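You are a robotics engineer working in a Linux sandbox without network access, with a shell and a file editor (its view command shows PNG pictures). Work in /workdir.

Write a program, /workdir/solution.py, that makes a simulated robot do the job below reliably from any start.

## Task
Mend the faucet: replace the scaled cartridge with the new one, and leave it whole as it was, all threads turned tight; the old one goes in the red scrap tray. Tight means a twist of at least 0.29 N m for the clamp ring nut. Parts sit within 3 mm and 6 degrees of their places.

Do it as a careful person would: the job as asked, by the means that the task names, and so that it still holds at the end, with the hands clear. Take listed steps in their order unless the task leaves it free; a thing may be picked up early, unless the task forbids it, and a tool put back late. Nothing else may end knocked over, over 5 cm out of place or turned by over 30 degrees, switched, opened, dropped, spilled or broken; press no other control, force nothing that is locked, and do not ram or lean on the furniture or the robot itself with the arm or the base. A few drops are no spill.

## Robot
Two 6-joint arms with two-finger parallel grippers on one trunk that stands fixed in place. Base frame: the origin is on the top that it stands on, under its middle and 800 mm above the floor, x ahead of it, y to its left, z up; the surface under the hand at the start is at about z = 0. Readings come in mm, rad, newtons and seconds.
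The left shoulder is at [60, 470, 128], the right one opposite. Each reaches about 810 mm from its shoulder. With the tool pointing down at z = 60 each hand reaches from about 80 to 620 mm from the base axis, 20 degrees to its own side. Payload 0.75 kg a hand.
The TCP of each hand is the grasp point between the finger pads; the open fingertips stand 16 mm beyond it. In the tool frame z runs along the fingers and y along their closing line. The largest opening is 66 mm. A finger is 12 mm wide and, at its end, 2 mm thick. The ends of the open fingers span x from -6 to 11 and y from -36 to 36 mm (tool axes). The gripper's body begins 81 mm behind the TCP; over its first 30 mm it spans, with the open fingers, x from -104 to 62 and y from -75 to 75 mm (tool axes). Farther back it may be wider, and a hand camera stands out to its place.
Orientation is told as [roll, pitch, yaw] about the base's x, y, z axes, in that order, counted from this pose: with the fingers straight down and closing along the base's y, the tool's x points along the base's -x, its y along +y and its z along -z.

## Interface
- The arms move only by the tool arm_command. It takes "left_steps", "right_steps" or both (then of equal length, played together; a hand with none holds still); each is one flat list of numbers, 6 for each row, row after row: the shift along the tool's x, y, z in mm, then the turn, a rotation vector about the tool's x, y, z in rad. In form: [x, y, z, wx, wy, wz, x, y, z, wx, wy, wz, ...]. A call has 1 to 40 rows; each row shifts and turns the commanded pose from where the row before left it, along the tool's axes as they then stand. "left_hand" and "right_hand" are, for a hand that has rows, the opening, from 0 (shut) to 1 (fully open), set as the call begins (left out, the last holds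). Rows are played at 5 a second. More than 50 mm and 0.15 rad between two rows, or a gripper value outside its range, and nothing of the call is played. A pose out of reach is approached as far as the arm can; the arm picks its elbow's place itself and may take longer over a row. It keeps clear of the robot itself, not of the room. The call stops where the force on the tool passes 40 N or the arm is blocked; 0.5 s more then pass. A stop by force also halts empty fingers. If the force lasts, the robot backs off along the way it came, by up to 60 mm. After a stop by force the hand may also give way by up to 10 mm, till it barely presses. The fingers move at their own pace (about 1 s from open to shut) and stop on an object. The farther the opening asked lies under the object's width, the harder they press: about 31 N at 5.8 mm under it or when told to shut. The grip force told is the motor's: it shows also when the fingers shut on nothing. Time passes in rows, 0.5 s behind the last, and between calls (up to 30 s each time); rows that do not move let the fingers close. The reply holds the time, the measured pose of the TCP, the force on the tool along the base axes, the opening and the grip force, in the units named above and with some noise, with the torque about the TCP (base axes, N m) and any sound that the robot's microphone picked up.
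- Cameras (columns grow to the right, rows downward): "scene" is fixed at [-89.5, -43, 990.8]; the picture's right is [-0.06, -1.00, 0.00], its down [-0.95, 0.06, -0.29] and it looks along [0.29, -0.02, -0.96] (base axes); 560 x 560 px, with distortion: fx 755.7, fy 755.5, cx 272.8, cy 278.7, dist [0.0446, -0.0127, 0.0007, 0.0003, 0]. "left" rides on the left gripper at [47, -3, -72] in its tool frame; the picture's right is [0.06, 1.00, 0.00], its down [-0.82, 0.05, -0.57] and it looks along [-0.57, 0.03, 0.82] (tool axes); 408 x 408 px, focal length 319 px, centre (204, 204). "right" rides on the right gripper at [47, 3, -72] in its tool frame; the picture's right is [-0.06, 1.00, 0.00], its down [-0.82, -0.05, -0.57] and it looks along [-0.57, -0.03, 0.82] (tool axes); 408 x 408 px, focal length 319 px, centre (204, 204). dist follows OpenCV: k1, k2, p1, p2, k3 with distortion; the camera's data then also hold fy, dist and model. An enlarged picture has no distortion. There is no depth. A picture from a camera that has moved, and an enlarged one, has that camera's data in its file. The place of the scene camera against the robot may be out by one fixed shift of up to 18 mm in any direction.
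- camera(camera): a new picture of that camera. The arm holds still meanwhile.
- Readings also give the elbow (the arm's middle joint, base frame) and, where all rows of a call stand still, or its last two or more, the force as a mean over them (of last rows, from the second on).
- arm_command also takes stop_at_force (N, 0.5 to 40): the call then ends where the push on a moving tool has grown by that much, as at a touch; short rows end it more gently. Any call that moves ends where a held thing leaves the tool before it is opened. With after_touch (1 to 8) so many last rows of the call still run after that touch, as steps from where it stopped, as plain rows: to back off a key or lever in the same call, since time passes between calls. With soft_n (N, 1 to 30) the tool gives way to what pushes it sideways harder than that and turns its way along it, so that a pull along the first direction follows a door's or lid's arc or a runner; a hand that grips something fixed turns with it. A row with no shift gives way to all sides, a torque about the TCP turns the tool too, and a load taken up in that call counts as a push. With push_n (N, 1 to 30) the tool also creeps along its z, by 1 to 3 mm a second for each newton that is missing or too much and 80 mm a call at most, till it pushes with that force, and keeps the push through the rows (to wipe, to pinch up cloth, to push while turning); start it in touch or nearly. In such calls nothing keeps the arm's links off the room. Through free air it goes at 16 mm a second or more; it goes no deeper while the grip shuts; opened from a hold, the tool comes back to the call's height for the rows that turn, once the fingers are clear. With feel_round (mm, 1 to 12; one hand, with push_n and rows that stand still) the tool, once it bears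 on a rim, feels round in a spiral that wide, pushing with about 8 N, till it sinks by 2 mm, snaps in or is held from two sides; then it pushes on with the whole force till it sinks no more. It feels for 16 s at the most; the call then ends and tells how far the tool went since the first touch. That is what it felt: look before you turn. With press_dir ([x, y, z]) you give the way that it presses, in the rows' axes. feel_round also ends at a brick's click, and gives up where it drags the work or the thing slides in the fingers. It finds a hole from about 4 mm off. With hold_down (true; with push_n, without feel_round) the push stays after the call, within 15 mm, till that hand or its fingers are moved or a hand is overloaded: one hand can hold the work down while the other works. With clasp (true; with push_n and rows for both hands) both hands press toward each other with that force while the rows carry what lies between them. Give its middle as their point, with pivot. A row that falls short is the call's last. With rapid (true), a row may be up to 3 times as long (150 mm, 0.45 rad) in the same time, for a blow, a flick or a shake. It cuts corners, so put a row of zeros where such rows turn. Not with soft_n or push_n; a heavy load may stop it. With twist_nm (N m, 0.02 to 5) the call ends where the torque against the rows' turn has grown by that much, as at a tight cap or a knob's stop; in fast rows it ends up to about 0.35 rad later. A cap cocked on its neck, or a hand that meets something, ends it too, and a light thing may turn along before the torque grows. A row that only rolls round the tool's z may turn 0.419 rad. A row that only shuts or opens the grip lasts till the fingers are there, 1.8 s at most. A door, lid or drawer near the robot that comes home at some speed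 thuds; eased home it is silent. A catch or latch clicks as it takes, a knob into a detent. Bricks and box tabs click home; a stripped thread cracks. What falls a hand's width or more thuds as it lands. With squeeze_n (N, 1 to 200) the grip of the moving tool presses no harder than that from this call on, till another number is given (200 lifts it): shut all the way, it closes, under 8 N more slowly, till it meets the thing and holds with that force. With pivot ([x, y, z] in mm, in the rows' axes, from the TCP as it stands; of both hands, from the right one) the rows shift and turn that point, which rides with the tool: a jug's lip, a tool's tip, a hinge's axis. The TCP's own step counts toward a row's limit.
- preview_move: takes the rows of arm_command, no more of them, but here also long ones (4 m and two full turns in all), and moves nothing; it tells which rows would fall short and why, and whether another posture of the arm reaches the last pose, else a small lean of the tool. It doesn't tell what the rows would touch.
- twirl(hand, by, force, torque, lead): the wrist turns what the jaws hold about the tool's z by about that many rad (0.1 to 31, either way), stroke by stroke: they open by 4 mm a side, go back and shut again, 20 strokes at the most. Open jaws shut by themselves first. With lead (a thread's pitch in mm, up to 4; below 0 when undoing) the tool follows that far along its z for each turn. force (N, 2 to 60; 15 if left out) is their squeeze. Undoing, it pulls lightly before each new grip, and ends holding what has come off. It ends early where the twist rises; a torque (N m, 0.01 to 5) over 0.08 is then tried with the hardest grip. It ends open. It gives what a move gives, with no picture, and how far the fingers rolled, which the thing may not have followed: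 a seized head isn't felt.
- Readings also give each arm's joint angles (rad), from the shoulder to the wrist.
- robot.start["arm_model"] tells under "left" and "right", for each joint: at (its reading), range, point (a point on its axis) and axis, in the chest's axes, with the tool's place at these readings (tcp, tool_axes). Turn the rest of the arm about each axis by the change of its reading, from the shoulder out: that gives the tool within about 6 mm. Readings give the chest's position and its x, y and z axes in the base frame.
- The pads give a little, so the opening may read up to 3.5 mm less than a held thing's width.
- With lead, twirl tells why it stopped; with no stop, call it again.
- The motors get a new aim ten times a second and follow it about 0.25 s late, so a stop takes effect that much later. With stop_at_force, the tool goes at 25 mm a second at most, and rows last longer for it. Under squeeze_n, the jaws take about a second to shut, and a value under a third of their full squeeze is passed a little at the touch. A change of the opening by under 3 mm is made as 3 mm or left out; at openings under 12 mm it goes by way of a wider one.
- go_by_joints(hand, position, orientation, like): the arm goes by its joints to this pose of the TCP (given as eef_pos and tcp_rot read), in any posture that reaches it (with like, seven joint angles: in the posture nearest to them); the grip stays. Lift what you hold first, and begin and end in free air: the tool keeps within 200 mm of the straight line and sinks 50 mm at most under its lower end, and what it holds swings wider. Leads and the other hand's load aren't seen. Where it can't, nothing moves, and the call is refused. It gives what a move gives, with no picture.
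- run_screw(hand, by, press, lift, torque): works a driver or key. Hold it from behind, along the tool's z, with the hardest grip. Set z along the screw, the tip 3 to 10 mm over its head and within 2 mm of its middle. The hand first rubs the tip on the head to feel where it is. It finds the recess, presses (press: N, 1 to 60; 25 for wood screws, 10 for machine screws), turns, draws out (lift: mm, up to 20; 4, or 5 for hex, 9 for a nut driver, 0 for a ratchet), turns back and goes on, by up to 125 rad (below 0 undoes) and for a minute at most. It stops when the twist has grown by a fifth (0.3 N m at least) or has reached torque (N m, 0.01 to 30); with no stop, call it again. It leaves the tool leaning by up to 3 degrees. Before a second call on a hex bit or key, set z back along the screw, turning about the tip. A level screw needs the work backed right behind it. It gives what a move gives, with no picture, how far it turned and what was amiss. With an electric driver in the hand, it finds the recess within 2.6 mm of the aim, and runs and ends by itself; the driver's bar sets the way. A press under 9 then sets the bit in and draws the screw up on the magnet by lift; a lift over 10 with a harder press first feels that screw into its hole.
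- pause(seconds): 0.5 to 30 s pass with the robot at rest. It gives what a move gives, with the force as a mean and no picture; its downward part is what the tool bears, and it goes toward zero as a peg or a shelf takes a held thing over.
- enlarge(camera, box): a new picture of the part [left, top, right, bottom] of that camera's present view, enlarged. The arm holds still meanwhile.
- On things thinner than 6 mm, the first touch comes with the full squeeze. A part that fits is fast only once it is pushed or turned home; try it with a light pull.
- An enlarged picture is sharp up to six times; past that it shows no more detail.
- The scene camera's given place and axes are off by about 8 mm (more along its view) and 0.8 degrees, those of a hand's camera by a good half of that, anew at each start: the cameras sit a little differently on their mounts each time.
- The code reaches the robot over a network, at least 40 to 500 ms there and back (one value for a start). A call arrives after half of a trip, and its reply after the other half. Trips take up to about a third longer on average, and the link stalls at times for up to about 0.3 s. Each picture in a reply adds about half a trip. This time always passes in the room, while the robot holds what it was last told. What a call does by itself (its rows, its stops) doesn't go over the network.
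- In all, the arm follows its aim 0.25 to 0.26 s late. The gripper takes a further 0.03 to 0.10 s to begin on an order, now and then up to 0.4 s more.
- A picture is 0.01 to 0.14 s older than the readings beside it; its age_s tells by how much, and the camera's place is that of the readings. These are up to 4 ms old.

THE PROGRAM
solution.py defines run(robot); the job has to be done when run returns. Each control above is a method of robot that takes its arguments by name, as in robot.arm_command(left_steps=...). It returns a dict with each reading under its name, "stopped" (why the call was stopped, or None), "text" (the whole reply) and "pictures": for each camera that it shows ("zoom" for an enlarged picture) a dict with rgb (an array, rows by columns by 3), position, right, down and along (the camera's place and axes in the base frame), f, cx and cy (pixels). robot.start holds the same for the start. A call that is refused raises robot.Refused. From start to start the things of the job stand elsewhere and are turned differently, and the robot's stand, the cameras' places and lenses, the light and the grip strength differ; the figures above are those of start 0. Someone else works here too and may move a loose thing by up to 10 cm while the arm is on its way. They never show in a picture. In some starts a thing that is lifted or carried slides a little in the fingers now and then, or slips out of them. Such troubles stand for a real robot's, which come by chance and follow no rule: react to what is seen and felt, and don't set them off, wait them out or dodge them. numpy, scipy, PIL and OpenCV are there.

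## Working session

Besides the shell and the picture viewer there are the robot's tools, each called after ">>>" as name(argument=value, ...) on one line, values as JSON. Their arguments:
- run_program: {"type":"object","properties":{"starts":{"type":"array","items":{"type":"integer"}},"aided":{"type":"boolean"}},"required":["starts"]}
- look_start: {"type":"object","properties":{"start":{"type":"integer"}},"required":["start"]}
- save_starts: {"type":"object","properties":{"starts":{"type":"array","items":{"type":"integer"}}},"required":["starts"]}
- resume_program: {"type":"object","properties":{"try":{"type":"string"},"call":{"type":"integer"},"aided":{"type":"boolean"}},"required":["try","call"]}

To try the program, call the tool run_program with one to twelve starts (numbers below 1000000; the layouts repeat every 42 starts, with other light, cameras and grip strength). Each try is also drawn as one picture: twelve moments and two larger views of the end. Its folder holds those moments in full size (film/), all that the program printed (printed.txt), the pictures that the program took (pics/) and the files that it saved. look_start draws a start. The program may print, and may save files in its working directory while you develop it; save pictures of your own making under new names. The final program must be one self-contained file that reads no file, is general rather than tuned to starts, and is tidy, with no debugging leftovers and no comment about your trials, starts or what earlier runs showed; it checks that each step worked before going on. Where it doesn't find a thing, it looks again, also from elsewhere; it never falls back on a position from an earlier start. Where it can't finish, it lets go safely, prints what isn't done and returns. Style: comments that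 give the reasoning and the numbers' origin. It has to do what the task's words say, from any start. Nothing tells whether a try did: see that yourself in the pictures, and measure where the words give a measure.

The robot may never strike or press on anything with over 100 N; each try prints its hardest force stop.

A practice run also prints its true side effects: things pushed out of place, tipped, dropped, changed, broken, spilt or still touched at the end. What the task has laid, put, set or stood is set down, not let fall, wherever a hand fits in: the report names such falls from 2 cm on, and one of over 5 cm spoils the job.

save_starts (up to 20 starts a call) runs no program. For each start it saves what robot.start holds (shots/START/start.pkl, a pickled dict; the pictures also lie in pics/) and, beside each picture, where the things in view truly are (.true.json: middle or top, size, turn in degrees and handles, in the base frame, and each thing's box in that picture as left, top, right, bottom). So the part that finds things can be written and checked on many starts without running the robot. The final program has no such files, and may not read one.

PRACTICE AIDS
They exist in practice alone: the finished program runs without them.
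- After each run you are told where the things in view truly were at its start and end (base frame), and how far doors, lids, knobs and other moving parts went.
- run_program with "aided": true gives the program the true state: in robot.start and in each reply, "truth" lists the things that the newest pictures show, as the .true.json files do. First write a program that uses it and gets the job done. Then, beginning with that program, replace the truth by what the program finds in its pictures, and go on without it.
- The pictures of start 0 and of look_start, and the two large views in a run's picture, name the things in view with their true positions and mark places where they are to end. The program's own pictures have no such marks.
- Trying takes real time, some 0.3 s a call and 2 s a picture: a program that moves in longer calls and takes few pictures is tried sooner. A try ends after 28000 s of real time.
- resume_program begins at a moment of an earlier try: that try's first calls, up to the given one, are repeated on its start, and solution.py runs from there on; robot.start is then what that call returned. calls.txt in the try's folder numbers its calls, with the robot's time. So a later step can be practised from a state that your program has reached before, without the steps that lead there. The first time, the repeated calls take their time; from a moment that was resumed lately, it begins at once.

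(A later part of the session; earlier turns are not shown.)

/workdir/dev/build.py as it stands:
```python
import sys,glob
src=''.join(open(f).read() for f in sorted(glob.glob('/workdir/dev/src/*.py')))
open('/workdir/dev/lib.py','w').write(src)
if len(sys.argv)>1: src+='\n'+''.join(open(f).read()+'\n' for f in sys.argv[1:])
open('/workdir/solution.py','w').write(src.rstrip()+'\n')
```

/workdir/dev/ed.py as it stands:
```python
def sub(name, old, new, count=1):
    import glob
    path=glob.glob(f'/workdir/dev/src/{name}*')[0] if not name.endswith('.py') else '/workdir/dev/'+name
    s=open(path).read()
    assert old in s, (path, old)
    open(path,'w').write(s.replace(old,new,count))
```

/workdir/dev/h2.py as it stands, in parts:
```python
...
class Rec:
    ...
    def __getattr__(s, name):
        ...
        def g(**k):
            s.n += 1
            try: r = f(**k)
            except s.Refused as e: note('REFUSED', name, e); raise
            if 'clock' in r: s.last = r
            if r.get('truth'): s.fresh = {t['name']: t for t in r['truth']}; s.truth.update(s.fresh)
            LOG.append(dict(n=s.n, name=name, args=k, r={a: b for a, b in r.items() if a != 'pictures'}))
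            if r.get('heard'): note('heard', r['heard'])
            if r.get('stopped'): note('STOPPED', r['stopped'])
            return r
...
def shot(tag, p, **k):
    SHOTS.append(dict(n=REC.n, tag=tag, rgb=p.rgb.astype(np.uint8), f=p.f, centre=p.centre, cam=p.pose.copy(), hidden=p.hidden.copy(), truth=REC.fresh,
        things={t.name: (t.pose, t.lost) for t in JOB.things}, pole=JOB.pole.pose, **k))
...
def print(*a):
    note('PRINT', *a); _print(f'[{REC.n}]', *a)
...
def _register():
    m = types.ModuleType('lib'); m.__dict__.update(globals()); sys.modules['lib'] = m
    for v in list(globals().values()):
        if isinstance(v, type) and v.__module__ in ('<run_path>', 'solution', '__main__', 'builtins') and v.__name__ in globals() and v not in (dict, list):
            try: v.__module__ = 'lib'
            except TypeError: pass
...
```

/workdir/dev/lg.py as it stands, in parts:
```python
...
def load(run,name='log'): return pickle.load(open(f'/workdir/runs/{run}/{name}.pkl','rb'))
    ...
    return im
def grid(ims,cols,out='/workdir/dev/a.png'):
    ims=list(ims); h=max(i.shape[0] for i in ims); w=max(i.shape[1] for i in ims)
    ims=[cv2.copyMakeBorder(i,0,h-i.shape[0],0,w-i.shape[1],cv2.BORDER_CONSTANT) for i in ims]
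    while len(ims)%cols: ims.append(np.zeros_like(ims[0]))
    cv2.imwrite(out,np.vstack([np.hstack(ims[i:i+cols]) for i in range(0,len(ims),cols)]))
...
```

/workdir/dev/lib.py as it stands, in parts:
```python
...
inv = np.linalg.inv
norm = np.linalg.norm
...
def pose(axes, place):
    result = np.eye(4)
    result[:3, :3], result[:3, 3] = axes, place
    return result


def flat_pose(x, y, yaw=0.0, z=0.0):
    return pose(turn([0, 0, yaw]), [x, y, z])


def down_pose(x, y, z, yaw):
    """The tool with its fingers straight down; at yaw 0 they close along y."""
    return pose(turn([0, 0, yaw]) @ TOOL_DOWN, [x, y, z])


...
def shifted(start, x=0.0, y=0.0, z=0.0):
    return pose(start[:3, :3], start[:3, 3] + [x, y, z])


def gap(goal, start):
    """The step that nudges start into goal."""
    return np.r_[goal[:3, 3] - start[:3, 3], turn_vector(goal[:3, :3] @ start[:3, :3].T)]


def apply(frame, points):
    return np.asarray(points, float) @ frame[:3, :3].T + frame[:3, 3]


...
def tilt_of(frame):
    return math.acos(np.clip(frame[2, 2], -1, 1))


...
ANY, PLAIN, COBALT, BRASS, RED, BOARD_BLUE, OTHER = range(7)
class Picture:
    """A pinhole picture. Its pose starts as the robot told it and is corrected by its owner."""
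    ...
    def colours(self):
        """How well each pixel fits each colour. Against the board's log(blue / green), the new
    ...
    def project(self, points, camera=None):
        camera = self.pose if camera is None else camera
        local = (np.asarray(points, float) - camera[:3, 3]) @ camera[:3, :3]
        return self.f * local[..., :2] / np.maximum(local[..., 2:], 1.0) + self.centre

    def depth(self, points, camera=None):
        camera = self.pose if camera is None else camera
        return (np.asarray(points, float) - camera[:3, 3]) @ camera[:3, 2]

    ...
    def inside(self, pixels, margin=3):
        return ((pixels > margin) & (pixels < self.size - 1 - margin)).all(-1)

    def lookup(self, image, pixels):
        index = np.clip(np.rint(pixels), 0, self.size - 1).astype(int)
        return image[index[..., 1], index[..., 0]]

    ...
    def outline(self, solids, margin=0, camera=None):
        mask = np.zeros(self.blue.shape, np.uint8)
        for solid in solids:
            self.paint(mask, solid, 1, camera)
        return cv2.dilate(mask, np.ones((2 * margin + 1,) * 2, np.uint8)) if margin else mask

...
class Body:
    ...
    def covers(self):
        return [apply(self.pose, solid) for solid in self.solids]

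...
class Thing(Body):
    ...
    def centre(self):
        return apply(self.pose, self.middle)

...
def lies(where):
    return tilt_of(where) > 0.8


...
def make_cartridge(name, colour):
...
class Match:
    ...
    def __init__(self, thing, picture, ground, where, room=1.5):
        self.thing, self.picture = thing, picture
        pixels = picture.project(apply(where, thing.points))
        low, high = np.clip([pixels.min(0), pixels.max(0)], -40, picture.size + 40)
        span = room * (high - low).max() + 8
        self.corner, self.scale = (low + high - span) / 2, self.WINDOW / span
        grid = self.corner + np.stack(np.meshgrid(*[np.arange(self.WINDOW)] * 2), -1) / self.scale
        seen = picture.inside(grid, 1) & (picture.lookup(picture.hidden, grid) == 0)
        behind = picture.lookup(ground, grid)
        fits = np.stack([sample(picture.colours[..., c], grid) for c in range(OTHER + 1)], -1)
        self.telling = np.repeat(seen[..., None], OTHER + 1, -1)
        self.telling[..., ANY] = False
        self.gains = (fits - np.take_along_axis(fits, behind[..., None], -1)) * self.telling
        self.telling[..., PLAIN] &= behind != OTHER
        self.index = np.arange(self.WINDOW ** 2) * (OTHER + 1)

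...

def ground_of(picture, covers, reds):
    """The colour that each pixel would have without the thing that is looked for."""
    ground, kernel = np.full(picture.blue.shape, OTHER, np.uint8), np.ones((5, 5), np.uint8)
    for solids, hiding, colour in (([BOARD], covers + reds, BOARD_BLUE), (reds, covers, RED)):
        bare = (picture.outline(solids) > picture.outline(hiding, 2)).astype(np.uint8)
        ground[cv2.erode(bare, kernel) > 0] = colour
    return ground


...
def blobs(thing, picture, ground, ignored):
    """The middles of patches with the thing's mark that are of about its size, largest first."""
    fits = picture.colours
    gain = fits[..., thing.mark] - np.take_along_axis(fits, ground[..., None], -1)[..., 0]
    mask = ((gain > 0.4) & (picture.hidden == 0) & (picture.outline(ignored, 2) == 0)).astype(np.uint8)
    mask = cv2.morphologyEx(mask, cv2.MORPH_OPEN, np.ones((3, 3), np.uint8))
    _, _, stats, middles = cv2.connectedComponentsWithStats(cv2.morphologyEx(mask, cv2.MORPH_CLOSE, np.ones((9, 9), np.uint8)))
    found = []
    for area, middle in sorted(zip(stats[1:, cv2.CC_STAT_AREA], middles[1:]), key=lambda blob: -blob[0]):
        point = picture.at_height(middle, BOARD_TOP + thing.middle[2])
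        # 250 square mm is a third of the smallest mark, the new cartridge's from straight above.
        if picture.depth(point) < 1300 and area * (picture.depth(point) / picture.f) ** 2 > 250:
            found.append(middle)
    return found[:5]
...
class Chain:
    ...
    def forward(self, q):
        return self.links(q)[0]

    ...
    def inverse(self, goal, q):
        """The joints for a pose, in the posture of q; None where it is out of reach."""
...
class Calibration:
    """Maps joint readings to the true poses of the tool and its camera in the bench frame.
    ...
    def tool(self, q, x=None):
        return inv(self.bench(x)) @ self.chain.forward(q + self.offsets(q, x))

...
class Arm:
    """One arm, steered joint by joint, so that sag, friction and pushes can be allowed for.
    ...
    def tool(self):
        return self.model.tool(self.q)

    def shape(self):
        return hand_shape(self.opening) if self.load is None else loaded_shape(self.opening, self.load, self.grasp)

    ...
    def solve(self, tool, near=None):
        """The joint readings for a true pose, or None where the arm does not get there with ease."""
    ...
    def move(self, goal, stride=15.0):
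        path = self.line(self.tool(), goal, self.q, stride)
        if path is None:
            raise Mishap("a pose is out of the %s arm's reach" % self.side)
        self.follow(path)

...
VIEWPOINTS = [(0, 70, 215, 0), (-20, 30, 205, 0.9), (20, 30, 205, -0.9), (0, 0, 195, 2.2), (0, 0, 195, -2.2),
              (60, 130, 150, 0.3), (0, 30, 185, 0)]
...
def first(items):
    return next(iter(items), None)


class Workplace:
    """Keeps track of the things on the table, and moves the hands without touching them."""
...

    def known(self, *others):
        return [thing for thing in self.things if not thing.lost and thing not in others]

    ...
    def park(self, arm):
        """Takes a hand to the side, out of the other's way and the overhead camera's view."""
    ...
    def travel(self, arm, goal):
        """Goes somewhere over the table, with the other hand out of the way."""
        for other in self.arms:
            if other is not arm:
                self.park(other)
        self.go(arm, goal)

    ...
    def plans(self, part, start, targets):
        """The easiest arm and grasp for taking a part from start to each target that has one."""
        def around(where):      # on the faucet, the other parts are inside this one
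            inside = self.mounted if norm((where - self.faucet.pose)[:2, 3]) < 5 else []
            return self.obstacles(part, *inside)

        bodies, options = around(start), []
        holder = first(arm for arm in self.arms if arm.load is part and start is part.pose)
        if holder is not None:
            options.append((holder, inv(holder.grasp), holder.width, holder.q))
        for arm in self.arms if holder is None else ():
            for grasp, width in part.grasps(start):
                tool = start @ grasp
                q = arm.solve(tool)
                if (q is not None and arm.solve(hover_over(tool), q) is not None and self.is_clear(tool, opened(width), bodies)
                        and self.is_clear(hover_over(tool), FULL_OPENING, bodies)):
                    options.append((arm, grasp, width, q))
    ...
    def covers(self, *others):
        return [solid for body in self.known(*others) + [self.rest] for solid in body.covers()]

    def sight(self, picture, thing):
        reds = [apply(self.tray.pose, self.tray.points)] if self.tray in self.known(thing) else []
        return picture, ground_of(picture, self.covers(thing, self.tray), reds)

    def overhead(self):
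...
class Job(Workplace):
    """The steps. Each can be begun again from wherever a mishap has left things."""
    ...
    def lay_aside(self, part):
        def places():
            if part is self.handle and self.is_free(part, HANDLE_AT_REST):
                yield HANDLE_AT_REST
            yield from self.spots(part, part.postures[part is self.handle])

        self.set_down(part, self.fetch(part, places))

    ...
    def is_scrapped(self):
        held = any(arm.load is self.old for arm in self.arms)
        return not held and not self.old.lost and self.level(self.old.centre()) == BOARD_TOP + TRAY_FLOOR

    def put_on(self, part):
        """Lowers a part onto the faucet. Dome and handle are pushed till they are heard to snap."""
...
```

```bash
cd /workdir; grep -v '  follow' runs/027_start2/trace.txt | cut -c1-220 | head -150
```

```text
  64   155 == lay_aside_dome
  66   159 faucet True 65 [-0.4  0.7  0. ] b-0 t0 | true c[  0. -29.  52.] b0 t0 (mine c[ -0.4 -27.9  51.5])
  71   166 settle [ 0.4 -0.  -1.1] l [  1.7  -2.2 103.9] y-60 l0.1 w65.8 F[ 1.7 -4.9  0.8] M-0.06
  72   168 take dome cover True l [  1.3  -2.3 104. ] y-60 l0.1 w54.2 F[-1.2  0.9  0.5] M0.03 grip 33.2 to [127.6  62.6   9. ] b-0 t0
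  73   168 heard pop
  75   171 slide True goal 114.0 l [  1.3  -2.5 113.1] y-60 l0.3 w54.2 F[ 0.4  0.6 -4.8] M0.03
  81   181 slide False goal 22.0 l [  8.3 140.   29.9] y-60 l0.0 w54.2 F[-2.7  2.2 23.2] M0.01
  81   181 let_go l [  8.3 140.   29.9] y-60 l0.0 w54.2 F[-2.7  2.2 23.2] M0.01
  86   186 confirm dome cover True q0.81 [  6.3 142.4   9. ] b0 t0  | true c[  8. 142.  27.] b0 t0 (mine c[  6.3 142.4  27. ])
  86   186 == lay_aside_clamp
  88   190 faucet True 70 [-0.3  0.6  0. ] b0 t0 | true c[  0. -29.  52.] b0 t0 (mine c[ -0.3 -28.   51.5])
  93   197 settle [-0.5 -0.4 -1.4] l [  0.9  -2.6 105.6] y-60 l0.1 w66.0 F[-1.4  0.9 -1.6] M0.07
  94   199 take clamp ring nut True l [  1.   -1.9 105.6] y-60 l0.1 w48.5 F[-0.8  0.9  0.4] M-0.18 grip 32.8 to [124.3  59.3   9. ] b-0 t0
  97   206 turn -2.62 l [ -3.    3.7 105.9] y150 l0.5 w60.5 F[ 2.1 -6.6 -1.3] M0.1
  99   208 settle [ 0.4  0.2 -0.8] l [ -2.8   2.4 106.3] y150 l0.2 w60.5 F[-0.2  0.5 -0.1] M0.09
 102   219 turn 4.90 l [  0.5   3.1 107.8] y70 l0.2 w48.5 F[  3.5 -10.3  -5.9] M-0.1
 106   231 turn -4.89 l [ -1.4   4.4 107.3] y150 l0.4 w60.5 F[ 3.7 -9.6 -0.1] M0.07
 111   236 settle [-0.2 -0.3 -0.7] l [ -3.3   2.  107.5] y150 l0.7 w60.5 F[ 0.5  0.2 -0.9] M0.13
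 114   248 turn 4.90 l [  0.5   3.4 109. ] y70 l0.2 w48.5 F[  5.2 -12.2  -1.2] M-0.24
 117   258 turn -4.89 l [ -0.2   4.9 107.8] y150 l0.5 w60.5 F[ 1.7 -6.1 -2.1] M0.15
 119   260 settle [ 0.4  0.3 -0.8] l [ -2.8   2.5 108.6] y150 l0.3 w60.5 F[ 1.   0.2 -0.2] M0.07
 122   272 turn 4.90 l [  0.5   3.6 110. ] y70 l0.2 w48.0 F[ 4.3 -9.8 -2.6] M-0.14
 126   276 slide False goal 119.0 l [  0.    5.2 110.6] y70 l0.4 w48.0 F[ -0.7   2.4 -20.5] M0.04
 130   288 turn -4.89 l [ -0.3   3.2 109.6] y150 l0.1 w60.0 F[ 2.3 -7.7 -1.2] M0.11
 133   291 settle [-0.3  0.6 -0.7] l [ -3.4   2.8 109.8] y150 l0.5 w60.0 F[ 1.3 -0.7 -0.5] M0.1
 136   302 turn 4.90 l [ -0.2   4.2 111.3] y71 l0.2 w48.5 F[ 3.2 -7.8 -0.8] M-0.12
 142   308 slide True goal 120.3 l [ -0.4   2.5 122.3] y71 l0.1 w48.5 F[-0.1  0.4 -6.4] M0.04
 148   318 slide False goal 21.3 l [125.4  63.4  28.1] y70 l0.9 w48.5 F[-2.7  3.1 15.2] M0.01
 148   318 let_go l [125.4  63.4  28.1] y70 l0.9 w48.5 F[-2.7  3.1 15.2] M0.01
 153   323 confirm clamp ring nut True q0.90 [124.9  60.9   9. ] b-79 t0  | true c[125.  59.  20.] b38 t0 (mine c[124.9  60.9  20. ])
 153   323 == scrap
 157   341 faucet True 45 [-0.3  0.2  0. ] b0 t0 | true c[ -1. -27.  52.] b0 t0 (mine c[ -0.1 -28.4  51.5])
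 166   353 settle [1.  1.2 2.1] r [  0.8   2.9 136.7] y91 l12.7 w30.0 F[1.9 0.7 0.9] M0.1
 167   354 take scaled cartridge True r [  0.1   3.4 136.7] y91 l12.8 w8.0 F[1.7 4.6 1.7] M0.04 grip 32.6 to [ 101.8 -231.    13. ] b0 t0
 173   360 slide True goal 146.7 r [ -0.1   3.9 148.4] y91 l12.8 w8.0 F[-2.1 -3.7 -4.9] M-0.07
 176   367 spot scrap tray False q0.03 [ 101.8 -231.     9. ] b-0 t0 | true c[ 100. -230.   23.] b0 t0 (mine c[ 101.8 -231.    23. ])
 176   367 confirm scrap tray False q0.03 [ 101.8 -231.     9. ] b-0 t0 LOST | true c[ 100. -230.   23.] b0 t0 (mine c[ 101.8 -231.    23. ])
 179   374 spot scrap tray True q0.87 [ 101.6 -230.7    9. ] b-1 t0 | true c[ 100. -230.   23.] b0 t0 (mine c[ 101.6 -230.7   23. ])
 181   380 spot scrap tray False q0.04 [ 101.6 -230.7    9. ] b-1 t0 | true c[ 100. -230.   23.] b0 t0 (mine c[ 101.6 -230.7   23. ])
 181   380 confirm scrap tray False q0.04 [ 101.6 -230.7    9. ] b-1 t0 LOST | true c[ 100. -230.   23.] b0 t0 (mine c[ 101.6 -230.7   23. ])
 184   386 spot scrap tray True q0.88 [ 101.9 -231.2    9. ] b1 t0 | true c[ 100. -230.   23.] b0 t0 (mine c[ 101.9 -231.2   23. ])
 186   392 spot scrap tray False q0.03 [ 101.9 -231.2    9. ] b1 t0 | true c[ 100. -230.   23.] b0 t0 (mine c[ 101.9 -231.2   23. ])
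 186   392 confirm scrap tray False q0.03 [ 101.9 -231.2    9. ] b1 t0 LOST | true c[ 100. -230.   23.] b0 t0 (mine c[ 101.9 -231.2   23. ])
 189   398 spot scrap tray True q0.87 [ 102.1 -231.2    9. ] b1 t0 | true c[ 100. -230.   23.] b0 t0 (mine c[ 102.1 -231.2   23. ])
 191   404 spot scrap tray False q0.04 [ 102.1 -231.2    9. ] b1 t0 | true c[ 100. -230.   23.] b0 t0 (mine c[ 102.1 -231.2   23. ])
 191   404 confirm scrap tray False q0.04 [ 102.1 -231.2    9. ] b1 t0 LOST | true c[ 100. -230.   23.] b0 t0 (mine c[ 102.1 -231.2   23. ])
 194   410 spot scrap tray True q0.87 [ 102.1 -230.3    9. ] b-0 t0 | true c[ 100. -230.   23.] b0 t0 (mine c[ 102.1 -230.3   23. ])
 196   416 spot scrap tray False q0.00 [ 102.1 -230.3    9. ] b-0 t0 | true c[ 100. -230.   23.] b0 t0 (mine c[ 102.1 -230.3   23. ])
 196   416 confirm scrap tray False q0.00 [ 102.1 -230.3    9. ] b-0 t0 LOST | true c[ 100. -230.   23.] b0 t0 (mine c[ 102.1 -230.3   23. ])
 199   423 spot scrap tray True q0.87 [ 102.6 -230.6    9. ] b-0 t0 | true c[ 100. -230.   23.] b0 t0 (mine c[ 102.6 -230.6   23. ])
 201   429 spot scrap tray False q0.03 [ 102.6 -230.6    9. ] b-0 t0 | true c[ 100. -230.   23.] b0 t0 (mine c[ 102.6 -230.6   23. ])
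 201   429 confirm scrap tray False q0.03 [ 102.6 -230.6    9. ] b-0 t0 LOST | true c[ 100. -230.   23.] b0 t0 (mine c[ 102.6 -230.6   23. ])
 201   429 PRINT While trying to put the scaled cartridge in the tray: the scaled cartridge is not in the tray.
 202   430 == scrap
 205   436 spot scrap tray True q0.87 [ 102.4 -231.3    9. ] b-1 t0 | true c[ 100. -230.   23.] b0 t0 (mine c[ 102.4 -231.3   23. ])
 207   442 spot scrap tray False q0.05 [ 102.4 -231.3    9. ] b-1 t0 | true c[ 100. -230.   23.] b0 t0 (mine c[ 102.4 -231.3   23. ])
 207   442 confirm scrap tray False q0.05 [ 102.4 -231.3    9. ] b-1 t0 LOST | true c[ 100. -230.   23.] b0 t0 (mine c[ 102.4 -231.3   23. ])
 210   448 spot scrap tray True q0.87 [ 101.7 -230.6    9. ] b1 t0 | true c[ 100. -230.   23.] b0 t0 (mine c[ 101.7 -230.6   23. ])
 212   454 spot scrap tray False q0.05 [ 101.7 -230.6    9. ] b1 t0 | true c[ 100. -230.   23.] b0 t0 (mine c[ 101.7 -230.6   23. ])
 212   454 confirm scrap tray False q0.05 [ 101.7 -230.6    9. ] b1 t0 LOST | true c[ 100. -230.   23.] b0 t0 (mine c[ 101.7 -230.6   23. ])
 215   461 spot scrap tray True q0.87 [ 102.2 -230.7    9. ] b1 t0 | true c[ 100. -230.   23.] b0 t0 (mine c[ 102.2 -230.7   23. ])
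 217   466 spot scrap tray False q0.03 [ 102.2 -230.7    9. ] b1 t0 | true c[ 100. -230.   23.] b0 t0 (mine c[ 102.2 -230.7   23. ])
 217   466 confirm scrap tray False q0.03 [ 102.2 -230.7    9. ] b1 t0 LOST | true c[ 100. -230.   23.] b0 t0 (mine c[ 102.2 -230.7   23. ])
 220   473 spot scrap tray True q0.87 [ 101.6 -230.5    9. ] b1 t0 | true c[ 100. -230.   23.] b0 t0 (mine c[ 101.6 -230.5   23. ])
 222   479 spot scrap tray False q0.04 [ 101.6 -230.5    9. ] b1 t0 | true c[ 100. -230.   23.] b0 t0 (mine c[ 101.6 -230.5   23. ])
 222   479 confirm scrap tray False q0.04 [ 101.6 -230.5    9. ] b1 t0 LOST | true c[ 100. -230.   23.] b0 t0 (mine c[ 101.6 -230.5   23. ])
 225   485 spot scrap tray True q0.87 [ 101.8 -230.1    9. ] b1 t0 | true c[ 100. -230.   23.] b0 t0 (mine c[ 101.8 -230.1   23. ])
 227   492 spot scrap tray False q0.00 [ 101.8 -230.1    9. ] b1 t0 | true c[ 100. -230.   23.] b0 t0 (mine c[ 101.8 -230.1   23. ])
 227   492 confirm scrap tray False q0.00 [ 101.8 -230.1    9. ] b1 t0 LOST | true c[ 100. -230.   23.] b0 t0 (mine c[ 101.8 -230.1   23. ])
 230   498 spot scrap tray True q0.87 [ 102.3 -230.6    9. ] b-0 t0 | true c[ 100. -230.   23.] b0 t0 (mine c[ 102.3 -230.6   23. ])
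 232   504 spot scrap tray False q0.24 [ 102.3 -230.6    9. ] b-0 t0 | true c[ 100. -230.   23.] b0 t0 (mine c[ 102.3 -230.6   23. ])
 232   504 confirm scrap tray False q0.24 [ 102.3 -230.6    9. ] b-0 t0 LOST | true c[ 100. -230.   23.] b0 t0 (mine c[ 102.3 -230.6   23. ])
 232   504 PRINT While trying to put the scaled cartridge in the tray: the scaled cartridge is not in the tray.
 233   506 == scrap
 236   512 spot scrap tray True q0.87 [ 101.9 -231.4    9. ] b0 t0 | true c[ 100. -230.   23.] b0 t0 (mine c[ 101.9 -231.4   23. ])
 238   518 spot scrap tray False q0.05 [ 101.9 -231.4    9. ] b0 t0 | true c[ 100. -230.   23.] b0 t0 (mine c[ 101.9 -231.4   23. ])
 238   518 confirm scrap tray False q0.05 [ 101.9 -231.4    9. ] b0 t0 LOST | true c[ 100. -230.   23.] b0 t0 (mine c[ 101.9 -231.4   23. ])
 241   524 spot scrap tray True q0.87 [ 101.9 -231.8    9. ] b1 t0 | true c[ 100. -230.   23.] b0 t0 (mine c[ 101.9 -231.8   23. ])
 243   530 spot scrap tray False q0.41 [ 101.9 -231.8    9. ] b1 t0 | true c[ 100. -230.   23.] b0 t0 (mine c[ 101.9 -231.8   23. ])
 243   530 confirm scrap tray False q0.41 [ 101.9 -231.8    9. ] b1 t0 LOST | true c[ 100. -230.   23.] b0 t0 (mine c[ 101.9 -231.8   23. ])
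 246   537 spot scrap tray True q0.87 [ 101.9 -230.5    9. ] b-0 t0 | true c[ 100. -230.   23.] b0 t0 (mine c[ 101.9 -230.5   23. ])
 248   542 spot scrap tray False q0.04 [ 101.9 -230.5    9. ] b-0 t0 | true c[ 100. -230.   23.] b0 t0 (mine c[ 101.9 -230.5   23. ])
 248   542 confirm scrap tray False q0.04 [ 101.9 -230.5    9. ] b-0 t0 LOST | true c[ 100. -230.   23.] b0 t0 (mine c[ 101.9 -230.5   23. ])
 251   549 spot scrap tray True q0.88 [ 101.9 -231.4    9. ] b0 t0 | true c[ 100. -230.   23.] b0 t0 (mine c[ 101.9 -231.4   23. ])
 253   555 spot scrap tray False q0.25 [ 101.9 -231.4    9. ] b0 t0 | true c[ 100. -230.   23.] b0 t0 (mine c[ 101.9 -231.4   23. ])
 253   555 confirm scrap tray False q0.25 [ 101.9 -231.4    9. ] b0 t0 LOST | true c[ 100. -230.   23.] b0 t0 (mine c[ 101.9 -231.4   23. ])
 256   562 spot scrap tray True q0.87 [ 101.8 -231.1    9. ] b-0 t0 | true c[ 100. -230.   23.] b0 t0 (mine c[ 101.8 -231.1   23. ])
 258   568 spot scrap tray False q0.03 [ 101.8 -231.1    9. ] b-0 t0 | true c[ 100. -230.   23.] b0 t0 (mine c[ 101.8 -231.1   23. ])
 258   568 confirm scrap tray False q0.03 [ 101.8 -231.1    9. ] b-0 t0 LOST | true c[ 100. -230.   23.] b0 t0 (mine c[ 101.8 -231.1   23. ])
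 261   574 spot scrap tray True q0.88 [ 102.1 -230.6    9. ] b1 t0 | true c[ 100. -230.   23.] b0 t0 (mine c[ 102.1 -230.6   23. ])
 263   580 spot scrap tray False q0.04 [ 102.1 -230.6    9. ] b1 t0 | true c[ 100. -230.   23.] b0 t0 (mine c[ 102.1 -230.6   23. ])
 263   580 confirm scrap tray False q0.04 [ 102.1 -230.6    9. ] b1 t0 LOST | true c[ 100. -230.   23.] b0 t0 (mine c[ 102.1 -230.6   23. ])
 263   580 PRINT While trying to put the scaled cartridge in the tray: the scaled cartridge is not in the tray.
 264   581 == scrap
 267   588 spot scrap tray True q0.87 [ 102.1 -231.3    9. ] b0 t0 | true c[ 100. -230.   23.] b0 t0 (mine c[ 102.1 -231.3   23. ])
 269   593 spot scrap tray False q0.02 [ 102.1 -231.3    9. ] b0 t0 | true c[ 100. -230.   23.] b0 t0 (mine c[ 102.1 -231.3   23. ])
 269   593 confirm scrap tray False q0.02 [ 102.1 -231.3    9. ] b0 t0 LOST | true c[ 100. -230.   23.] b0 t0 (mine c[ 102.1 -231.3   23. ])
 272   600 spot scrap tray True q0.86 [ 101.8 -230.9    9. ] b0 t0 | true c[ 100. -230.   23.] b0 t0 (mine c[ 101.8 -230.9   23. ])
 274   606 spot scrap tray False q0.04 [ 101.8 -230.9    9. ] b0 t0 | true c[ 100. -230.   23.] b0 t0 (mine c[ 101.8 -230.9   23. ])
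 274   606 confirm scrap tray False q0.04 [ 101.8 -230.9    9. ] b0 t0 LOST | true c[ 100. -230.   23.] b0 t0 (mine c[ 101.8 -230.9   23. ])
 277   612 spot scrap tray True q0.88 [ 101.7 -231.6    9. ] b1 t0 | true c[ 100. -230.   23.] b0 t0 (mine c[ 101.7 -231.6   23. ])
 279   618 spot scrap tray False q0.04 [ 101.7 -231.6    9. ] b1 t0 | true c[ 100. -230.   23.] b0 t0 (mine c[ 101.7 -231.6   23. ])
 279   618 confirm scrap tray False q0.04 [ 101.7 -231.6    9. ] b1 t0 LOST | true c[ 100. -230.   23.] b0 t0 (mine c[ 101.7 -231.6   23. ])
 282   624 spot scrap tray True q0.87 [ 101.7 -231.6    9. ] b-1 t0 | true c[ 100. -230.   23.] b0 t0 (mine c[ 101.7 -231.6   23. ])
 284   630 spot scrap tray False q0.03 [ 101.7 -231.6    9. ] b-1 t0 | true c[ 100. -230.   23.] b0 t0 (mine c[ 101.7 -231.6   23. ])
 284   630 confirm scrap tray False q0.03 [ 101.7 -231.6    9. ] b-1 t0 LOST | true c[ 100. -230.   23.] b0 t0 (mine c[ 101.7 -231.6   23. ])
 287   636 spot scrap tray True q0.87 [ 102.1 -230.2    9. ] b1 t0 | true c[ 100. -230.   23.] b0 t0 (mine c[ 102.1 -230.2   23. ])
 289   642 spot scrap tray False q0.38 [ 102.1 -230.2    9. ] b1 t0 | true c[ 100. -230.   23.] b0 t0 (mine c[ 102.1 -230.2   23. ])
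 289   642 confirm scrap tray False q0.38 [ 102.1 -230.2    9. ] b1 t0 LOST | true c[ 100. -230.   23.] b0 t0 (mine c[ 102.1 -230.2   23. ])
 292   649 spot scrap tray True q0.87 [ 102.4 -230.8    9. ] b0 t0 | true c[ 100. -230.   23.] b0 t0 (mine c[ 102.4 -230.8   23. ])
 294   654 spot scrap tray False q0.03 [ 102.4 -230.8    9. ] b0 t0 | true c[ 100. -230.   23.] b0 t0 (mine c[ 102.4 -230.8   23. ])
 294   654 confirm scrap tray False q0.03 [ 102.4 -230.8    9. ] b0 t0 LOST | true c[ 100. -230.   23.] b0 t0 (mine c[ 102.4 -230.8   23. ])
 294   654 PRINT While trying to put the scaled cartridge in the tray: the scaled cartridge is not in the tray.
 295   656 == scrap
 298   662 spot scrap tray True q0.87 [ 102.4 -230.7    9. ] b-0 t0 | true c[ 100. -230.   23.] b0 t0 (mine c[ 102.4 -230.7   23. ])
 300   668 spot scrap tray False q0.04 [ 102.4 -230.7    9. ] b-0 t0 | true c[ 100. -230.   23.] b0 t0 (mine c[ 102.4 -230.7   23. ])
 300   668 confirm scrap tray False q0.04 [ 102.4 -230.7    9. ] b-0 t0 LOST | true c[ 100. -230.   23.] b0 t0 (mine c[ 102.4 -230.7   23. ])
 303   674 spot scrap tray True q0.87 [ 102.5 -230.9    9. ] b-0 t0 | true c[ 100. -230.   23.] b0 t0 (mine c[ 102.5 -230.9   23. ])
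 305   680 spot scrap tray False q0.03 [ 102.5 -230.9    9. ] b-0 t0 | true c[ 100. -230.   23.] b0 t0 (mine c[ 102.5 -230.9   23. ])
 305   680 confirm scrap tray False q0.03 [ 102.5 -230.9    9. ] b-0 t0 LOST | true c[ 100. -230.   23.] b0 t0 (mine c[ 102.5 -230.9   23. ])
 308   686 spot scrap tray True q0.87 [ 101.5 -230.4    9. ] b1 t0 | true c[ 100. -230.   23.] b0 t0 (mine c[ 101.5 -230.4   23. ])
 310   692 spot scrap tray False q0.06 [ 101.5 -230.4    9. ] b1 t0 | true c[ 100. -230.   23.] b0 t0 (mine c[ 101.5 -230.4   23. ])
 310   692 confirm scrap tray False q0.06 [ 101.5 -230.4    9. ] b1 t0 LOST | true c[ 100. -230.   23.] b0 t0 (mine c[ 101.5 -230.4   23. ])
 313   699 spot scrap tray True q0.87 [ 101.4 -230.8    9. ] b-1 t0 | true c[ 100. -230.   23.] b0 t0 (mine c[ 101.4 -230.8   23. ])
 315   704 spot scrap tray False q0.04 [ 101.4 -230.8    9. ] b-1 t0 | true c[ 100. -230.   23.] b0 t0 (mine c[ 101.4 -230.8   23. ])
 315   704 confirm scrap tray False q0.04 [ 101.4 -230.8    9. ] b-1 t0 LOST | true c[ 100. -230.   23.] b0 t0 (mine c[ 101.4 -230.8   23. ])
 318   711 spot scrap tray True q0.87 [ 103.1 -230.6    9. ] b1 t0 | true c[ 100. -230.   23.] b0 t0 (mine c[ 103.1 -230.6   23. ])
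 320   716 spot scrap tray False q0.02 [ 103.1 -230.6    9. ] b1 t0 | true c[ 100. -230.   23.] b0 t0 (mine c[ 103.1 -230.6   23. ])
 320   716 confirm scrap tray False q0.02 [ 103.1 -230.6    9. ] b1 t0 LOST | true c[ 100. -230.   23.] b0 t0 (mine c[ 103.1 -230.6   23. ])
 323   723 spot scrap tray True q0.87 [ 102.  -230.5    9. ] b-0 t0 | true c[ 100. -230.   23.] b0 t0 (mine c[ 102.  -230.5   23. ])
 325   729 spot scrap tray False q0.02 [ 102.  -230.5    9. ] b-0 t0 | true c[ 100. -230.   23.] b0 t0 (mine c[ 102.  -230.5   23. ])
 325   729 confirm scrap tray False q0.02 [ 102.  -230.5    9. ] b-0 t0 LOST | true c[ 100. -230.   23.] b0 t0 (mine c[ 102.  -230.5   23. ])
 325   729 PRINT While trying to put the scaled cartridge in the tray: the scaled cartridge is not in the tray.
 325   729 PRINT Not done: put the scaled cartridge in the tray; put in the new cartridge; put on the clamp ring nut; tighten the clamp ring nut; put on the dome cover; put on the handle; take the hands away.
 325   729 cpu 26
```

```bash
cd /workdir && cat > dev/sh.py <<'E'
import sys,pickle; sys.path.insert(0,'/workdir/dev')
from lib import *
np.set_printoptions(precision=2,suppress=True,linewidth=200)
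def grid(ims,cols,out='/workdir/dev/a.png'):
    ims=list(ims); h=max(i.shape[0] for i in ims); w=max(i.shape[1] for i in ims)
    ims=[cv2.copyMakeBorder(i,0,h-i.shape[0],0,w-i.shape[1],cv2.BORDER_CONSTANT) for i in ims]
    while len(ims)%cols: ims.append(np.zeros_like(ims[0]))
    cv2.imwrite(out,np.vstack([np.hstack(ims[i:i+cols]) for i in range(0,len(ims),cols)]))
class FakeW(Workplace):
    def __init__(s,shot):
        import lib
        old=lib.Arm; lib.Arm=lambda *a:None
        Workplace.__init__(s,None); lib.Arm=old
        for t in s.things: t.pose,t.lost=shot['things'][t.name]
        s.pole.pose=shot['pole']
    def named(s,n): return [t for t in s.things if t.name==n][0]
def pic(s):
    p=Picture(dict(f=s['f'],rgb=s['rgb'],cx=s['centre'][0]+.5,cy=s['centre'][1]+.5,right=s['cam'][:3,0],down=s['cam'][:3,1],along=s['cam'][:3,2],position=s['cam'][:3,3]))
    p.hidden=s['hidden']; return p
def shots(run): return pickle.load(open(f'/workdir/runs/{run}/shots.pkl','rb'))
PAL=np.array([[0,0,0],[200,200,200],[255,0,0],[0,200,255],[0,0,255],[140,90,40],[0,0,0]])
def classes(p): return (p.colours[...,:6]@PAL[:6]).clip(0,255).astype(np.uint8)
def draw(p,th=None,T=None,gain=1.5,txt=''):
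    im=np.clip(p.rgb*gain,0,255).astype(np.uint8)[...,::-1].copy()
    if th is not None and T is not None:
        pix=p.project(apply(T,th.points))
        for a,b in zip(th.ends,th.ends[1:]): cv2.polylines(im,[cv2.convexHull(np.rint(np.clip(pix[a:b],-2000,2000)*16).astype(np.int32))],True,(0,255,0),1,cv2.LINE_AA,4)
    cv2.putText(im,txt,(3,12),0,0.45,(0,255,255)); return im
if __name__=='__main__':
    S=shots(sys.argv[1]); ns=[int(x) for x in sys.argv[2:] if x.isdigit()]; ims=[]; seen=set()
    for s in S:
        if s['n'] in ns and s['n'] not in seen:
            seen.add(s['n']); p=pic(s); W=FakeW(s); name=s['tag'].split(' ',1)[-1]; th=W.named(name)
            ims.append(draw(p,th,th.pose,txt=f"{s['n']} {s['tag']}"))
            if '-c' in sys.argv: ims.append(classes(p))
    grid(ims,4 if len(ims)>3 else len(ims))
E
python3 dev/sh.py 027_start2 176 243 86 153 -c; ls -la --time-style=full-iso runs/027_start2/pics | awk '{print $7,$9}' | grep png | sed -n '1,14p'
```

```text
00:00:00.000000000 083_left.png
00:00:00.000000000 085_left.png
00:00:00.000000000 108_left.png
00:00:00.000000000 110_left.png
00:00:00.000000000 185_left.png
00:00:00.000000000 190_right.png
00:00:00.000000000 210_right.png
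00:00:00.000000000 213_scene.png
00:00:00.000000000 215_right.png
00:00:00.000000000 218_scene.png
00:00:00.000000000 220_right.png
00:00:00.000000000 223_scene.png
00:00:00.000000000 225_right.png
00:00:00.000000000 228_scene.png
```

View /workdir/dev/a.png

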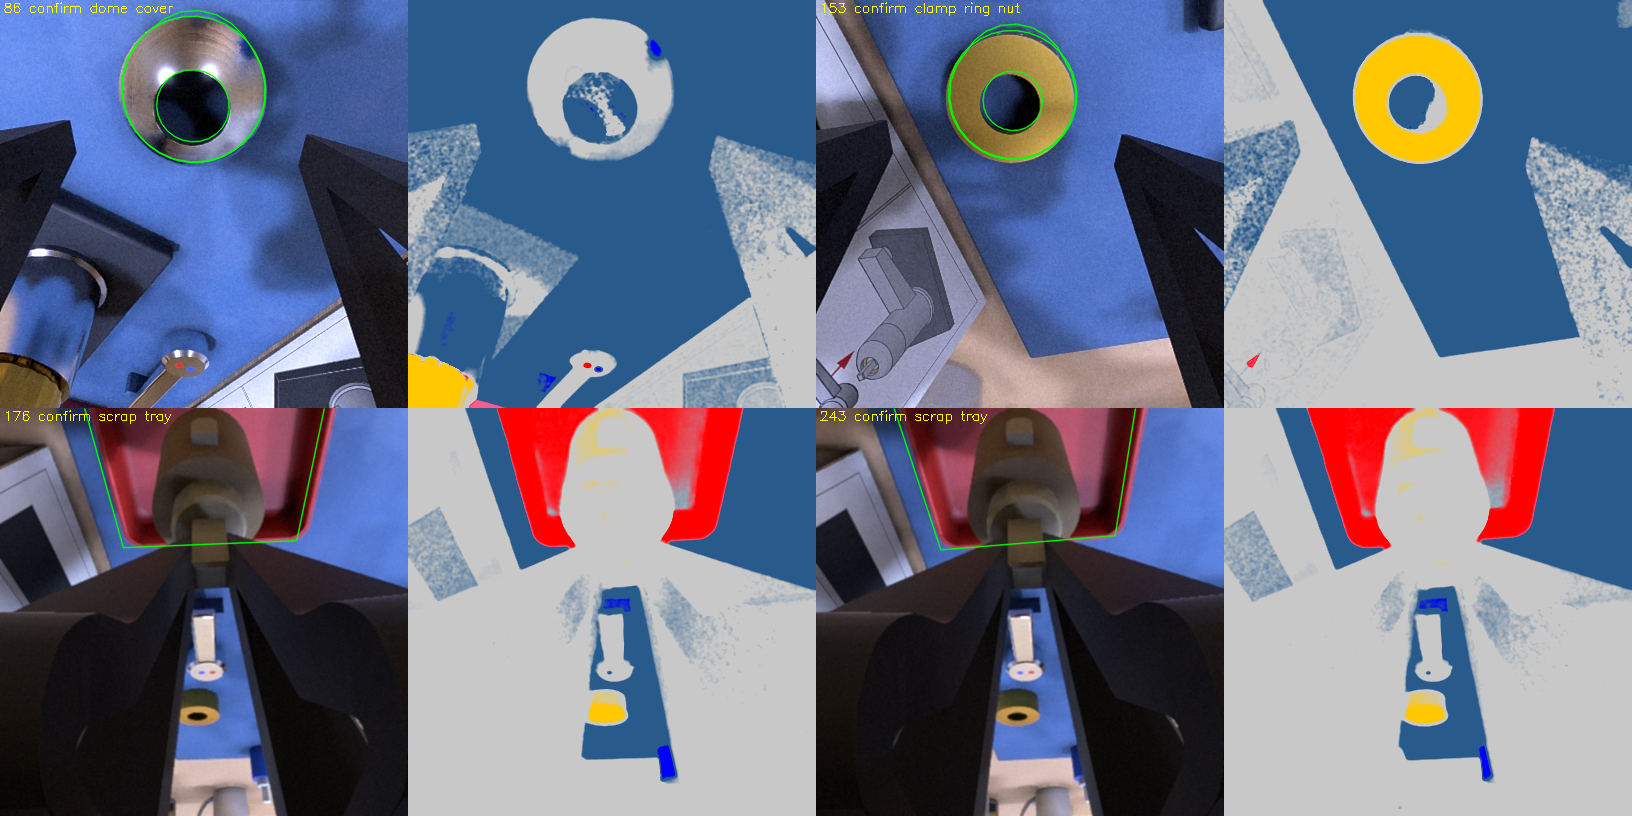

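```bash
cd /workdir/dev && python3 - <<'E'
from ed import sub
sub('35','''        seen = picture.inside(grid, 1) & (picture.lookup(picture.hidden, grid) == 0)
        behind = picture.lookup(ground, grid)
''','''        behind = picture.lookup(ground, grid)
        seen = picture.inside(grid, 1) & (behind != ANY)
''')
sub('35','''def ground_of(picture, covers, reds):
    """The colour that each pixel would have without the thing that is looked for."""
''','''def ground_of(picture, covers, reds, in_front):
    """The colour that each pixel would have without the thing looked for; ANY where that is hidden."""
''')
sub('35','''        ground[cv2.erode(bare, kernel) > 0] = colour
''','''        ground[cv2.erode(bare, kernel) > 0] = colour
    ground[(picture.hidden | picture.outline(in_front, 3)) > 0] = ANY
''')
sub('35','''(gain > 0.4) & (picture.hidden == 0) &''','''(gain > 0.4) & (ground != ANY) &''')
sub('55','''        return picture, ground_of(picture, self.covers(thing, self.tray), reds)
''','''        depth = 0.0 if thing.lost else picture.depth(thing.centre())
        in_front = [solid for other in self.known(thing, self.tray) for solid in other.covers()
                    if thing is self.tray or self.holder(other) or picture.depth(solid.mean(0)) < depth - 15]
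        return picture, ground_of(picture, self.covers(thing, self.tray), reds, in_front)
''')
sub('55','''    def known(self, *others):''','''    def holder(self, part):
        return first(arm for arm in self.arms if arm.load is part)

    def known(self, *others):''')
sub('55','''        holder = first(arm for arm in self.arms if arm.load is part and start is part.pose)
''','''        holder = self.holder(part) if start is part.pose else None
''')
sub('60','''        held = any(arm.load is self.old for arm in self.arms)
        return not held and not self.old.lost''','''        return not self.holder(self.old) and not self.old.lost''')
sub('h2.py','''            try: r = f(**k)
''','''            t0 = time.time()
            try: r = f(**k)
''')
sub('h2.py','''LOG.append(dict(n=s.n, name=name,''','''LOG.append(dict(n=s.n, real=time.time() - t0, name=name,''')
E
cat > dry.py <<'E'
"""Kinematic dry run of the whole job: perfect arms and perception."""
import sys,pickle,json,time; sys.path.insert(0,'/workdir/dev')
import lib
from lib import *
np.set_printoptions(precision=0,suppress=True,linewidth=200)
class Refused(Exception): pass
class R:
    Refused=Refused
def layout(s):
    d={}
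    for cam in ('scene','left','right'):
        for t in json.load(open(f'/workdir/shots/{s}/pics/000_{cam}.true.json'))['things']: d.setdefault(t['name'],t)
    f=np.array(d['dome cover']['centre'][:2]); n=d['new cartridge']
    c=np.array(n['centre'])-[*f,0]; yaw=math.radians(n['yaw']+90)
    return f,c,yaw,n['tilt']
def dry(s,verbose=False,mover=None):
    f,c,yaw,tilt=layout(s); r=R(); r.start=pickle.load(open(f'/workdir/shots/{s}/start.pkl','rb'))
    out=[]; rows=[0]
    def play(a,aims,**k):
        for aim in aims:
            rows[0]+=int(max(norm(gap(a.chain.forward(aim),a.chain.forward(a.aim))[:3])/42,abs(aim-a.aim).max()/.135))+1; a.aim=aim
        rows[0]+=3
        a.q=a.aim.copy(); a.parked=False; a.twist=0.15
        h=k.get(a.side+'_hand')
        if h is not None: a.opening=h*66 if h else a.expect
        if a.load is not None: a.load.pose=a.tool()@a.grasp
    def jump(a,T): a.q=a.aim=a.chain.inverse(T,a.q)
    def slide(a,goal,most,stride=4,until=None):
        down=goal[2,3]<a.tool()[2,3]
        if down: goal=shifted(goal,z=7); a.sounds='snap'
        a.move(goal); return not down
    class V: picture=None
    Arm.play,Arm.jump,Arm.slide,Arm.lag,Arm.view,Arm.wait=play,jump,slide,(lambda a,q,w:0*q),(lambda a,c=():V),(lambda a:a)
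    Arm.give=lambda a,f:0.0
    J=Job(r); J.nut_rise=J.nut_yaw=J.nut_turned=0.
    def set_up():
        for a in J.arms: J.park(a); a.model=Calibration(a.chain,a.mount,flat_pose(*f))
        J.pole.pose=inv(flat_pose(*f))
        for a in J.arms:
            for x,y,z,yw in VIEWPOINTS:
                J.travel(a,first(g for g in (down_pose(x,a.sign*(y+d),z,a.sign*(yw-math.pi/2)) for d in range(0,400,20)) if a.solve(shifted(g,z=20)) is not None))
        J.tray.pose,J.tray.lost=flat_pose(100,-230,0,9),False
        if tilt>45:
            T=flat_pose(0,0,yaw+math.pi/2+math.pi/2*0)@J.new.postures[1]
            T=flat_pose(0,0,yaw+math.pi/2*0+math.pi/2*1)@J.new.postures[1]
            T=shifted(T,*(c-apply(T,J.new.middle))[:2])
        else: T=flat_pose(*c[:2],yaw,9)
        J.new.pose,J.new.lost=T,False
    def confirm(t,p):
        if mover and mover.get(t.name) is not None and t not in J.mounted and not J.holder(t) and moved.get(t.name):
            t.pose=mover.pop(t.name)(J,t); return False
        moved[t.name]=True
        return True
    moved={'new cartridge':True,'scrap tray':True}
    J.overhead=lambda:[J.park(a) for a in J.arms]; J.confirm=confirm; J.confirm_faucet=lambda p:True; J.confirm_grasp=lambda a,p:None
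    def lug(a): J.new.pose=J.new.pose.copy()
    J.find_lug=lug
    take=J.take
    def take2(part,plan):
        plan.arm.expect=plan.width; T=part.pose@plan.grasp; G=plan.target@plan.grasp
        out.append(f"{part.name.split()[0]}:{plan.arm.side[0]}{180-tilt_of(T)*57.3:.0f}/{180-tilt_of(G)*57.3:.0f}{plan.target[:2,3]}{'L'*lies(plan.target)}")
        return take(part,plan)
    J.take=take2
    tn=J.turn_nut
    def tn2(a,ang,lift=0):
        g=tn(a,ang,lift)
        if J.nut_turned>19: a.twist=0.7
        return g
    J.turn_nut=tn2
    steps=[set_up,J.ready_spare]+[lambda p=p:J.lay_aside(p) for p in (J.handle,J.dome,J.nut)]+[J.scrap,lambda:J.put_on(J.new),lambda:J.put_on(J.nut),J.tighten,lambda:J.put_on(J.dome),lambda:J.put_on(J.handle),J.withdraw]
    t=time.time(); lib.print=lambda *a:None
    try:
        for i,st in enumerate(steps): st()
        res='ok'
    except Mishap as e: res=f'FAIL {i} {e}'
    print(s,f,res,f'{time.time()-t:.0f}s sim {rows[0]/5:.0f}',' '.join(out) if verbose or res!='ok' else '',flush=True)
    return J
if __name__=='__main__':
    for s in sys.argv[1:]: dry(int(s),True)
E
python3 build.py && python3 - <<'E'
import sys; sys.path.insert(0,'/workdir/dev')
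from dry import *
for s in (0,28,29,33):
    f,c,yaw,t=layout(s); p=make_cartridge('n',COBALT); T=flat_pose(0,0,yaw+math.pi/2)@p.postures[1]; print(s,yaw*57.3,(T[:3,2]*100))
E
timeout 500 python3 dry.py 2 0 21 30 15 28
```

```text
0 183.01348003487337 [-100.   -5.    0.]
28 161.01185948423287 [-95.  33.   0.]
29 0.0 [100.  -0.   0.]
33 165.01215412980386 [-97.  26.   0.]
2 [200.  50.] FAIL 5 the right arm has no way to where it should go 3s sim 242 handle:l-0/-0[110. -30.] dome:l-0/-0[128.  63.] clamp:l-0/-0[  4. 139.] scaled:r-0/-0[ 100. -230.]
0 [200.   0.] FAIL 8 the right arm cannot turn the nut 6s sim 475 new:l-0/-0[ 38. 158.]L new:l45/45[117.  52.] handle:r-0/-0[110. -30.] dome:l-0/-0[  8. 143.] clamp:l-0/-0[124. 139.] scaled:r-0/-0[ 100. -230.] new:l-0/-0[0. 0.] clamp:l-0/-0[0. 0.] clamp:r-0/-0[0. 0.]
21 [200.  50.] ok 5s sim 602 handle:l-0/17[ -6. 205.] dome:l-0/-0[128.  83.] clamp:l-0/-0[ 84. 179.] scaled:r12/12[ 100. -230.] new:l-0/-0[0. 0.] clamp:l-0/-0[0. 0.] clamp:l-0/-0[0. 0.] dome:l-0/-0[0. 0.] handle:l17/-0[0. 0.]
30 [250. -50.] FAIL 4 the right arm has no way to where it should go 2s sim 149 handle:r-0/-0[110. -30.] dome:r-0/-0[128.  63.] clamp:r-0/-0[-56. 119.]
15 [250. 100.] ok 4s sim 591 handle:l-0/-0[110. -30.] dome:l-0/-0[128.  63.] clamp:l-0/-0[  4. 139.] scaled:r24/24[ 100. -230.] new:l-0/-0[0. 0.] clamp:l-0/-0[0. 0.] clamp:l-0/-0[0. 0.] dome:l-0/-0[0. 0.] handle:l-0/-0[0. 0.]
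28 [200.   0.] FAIL 1 no arm can take the new cartridge where it should go 1s sim 99 
```

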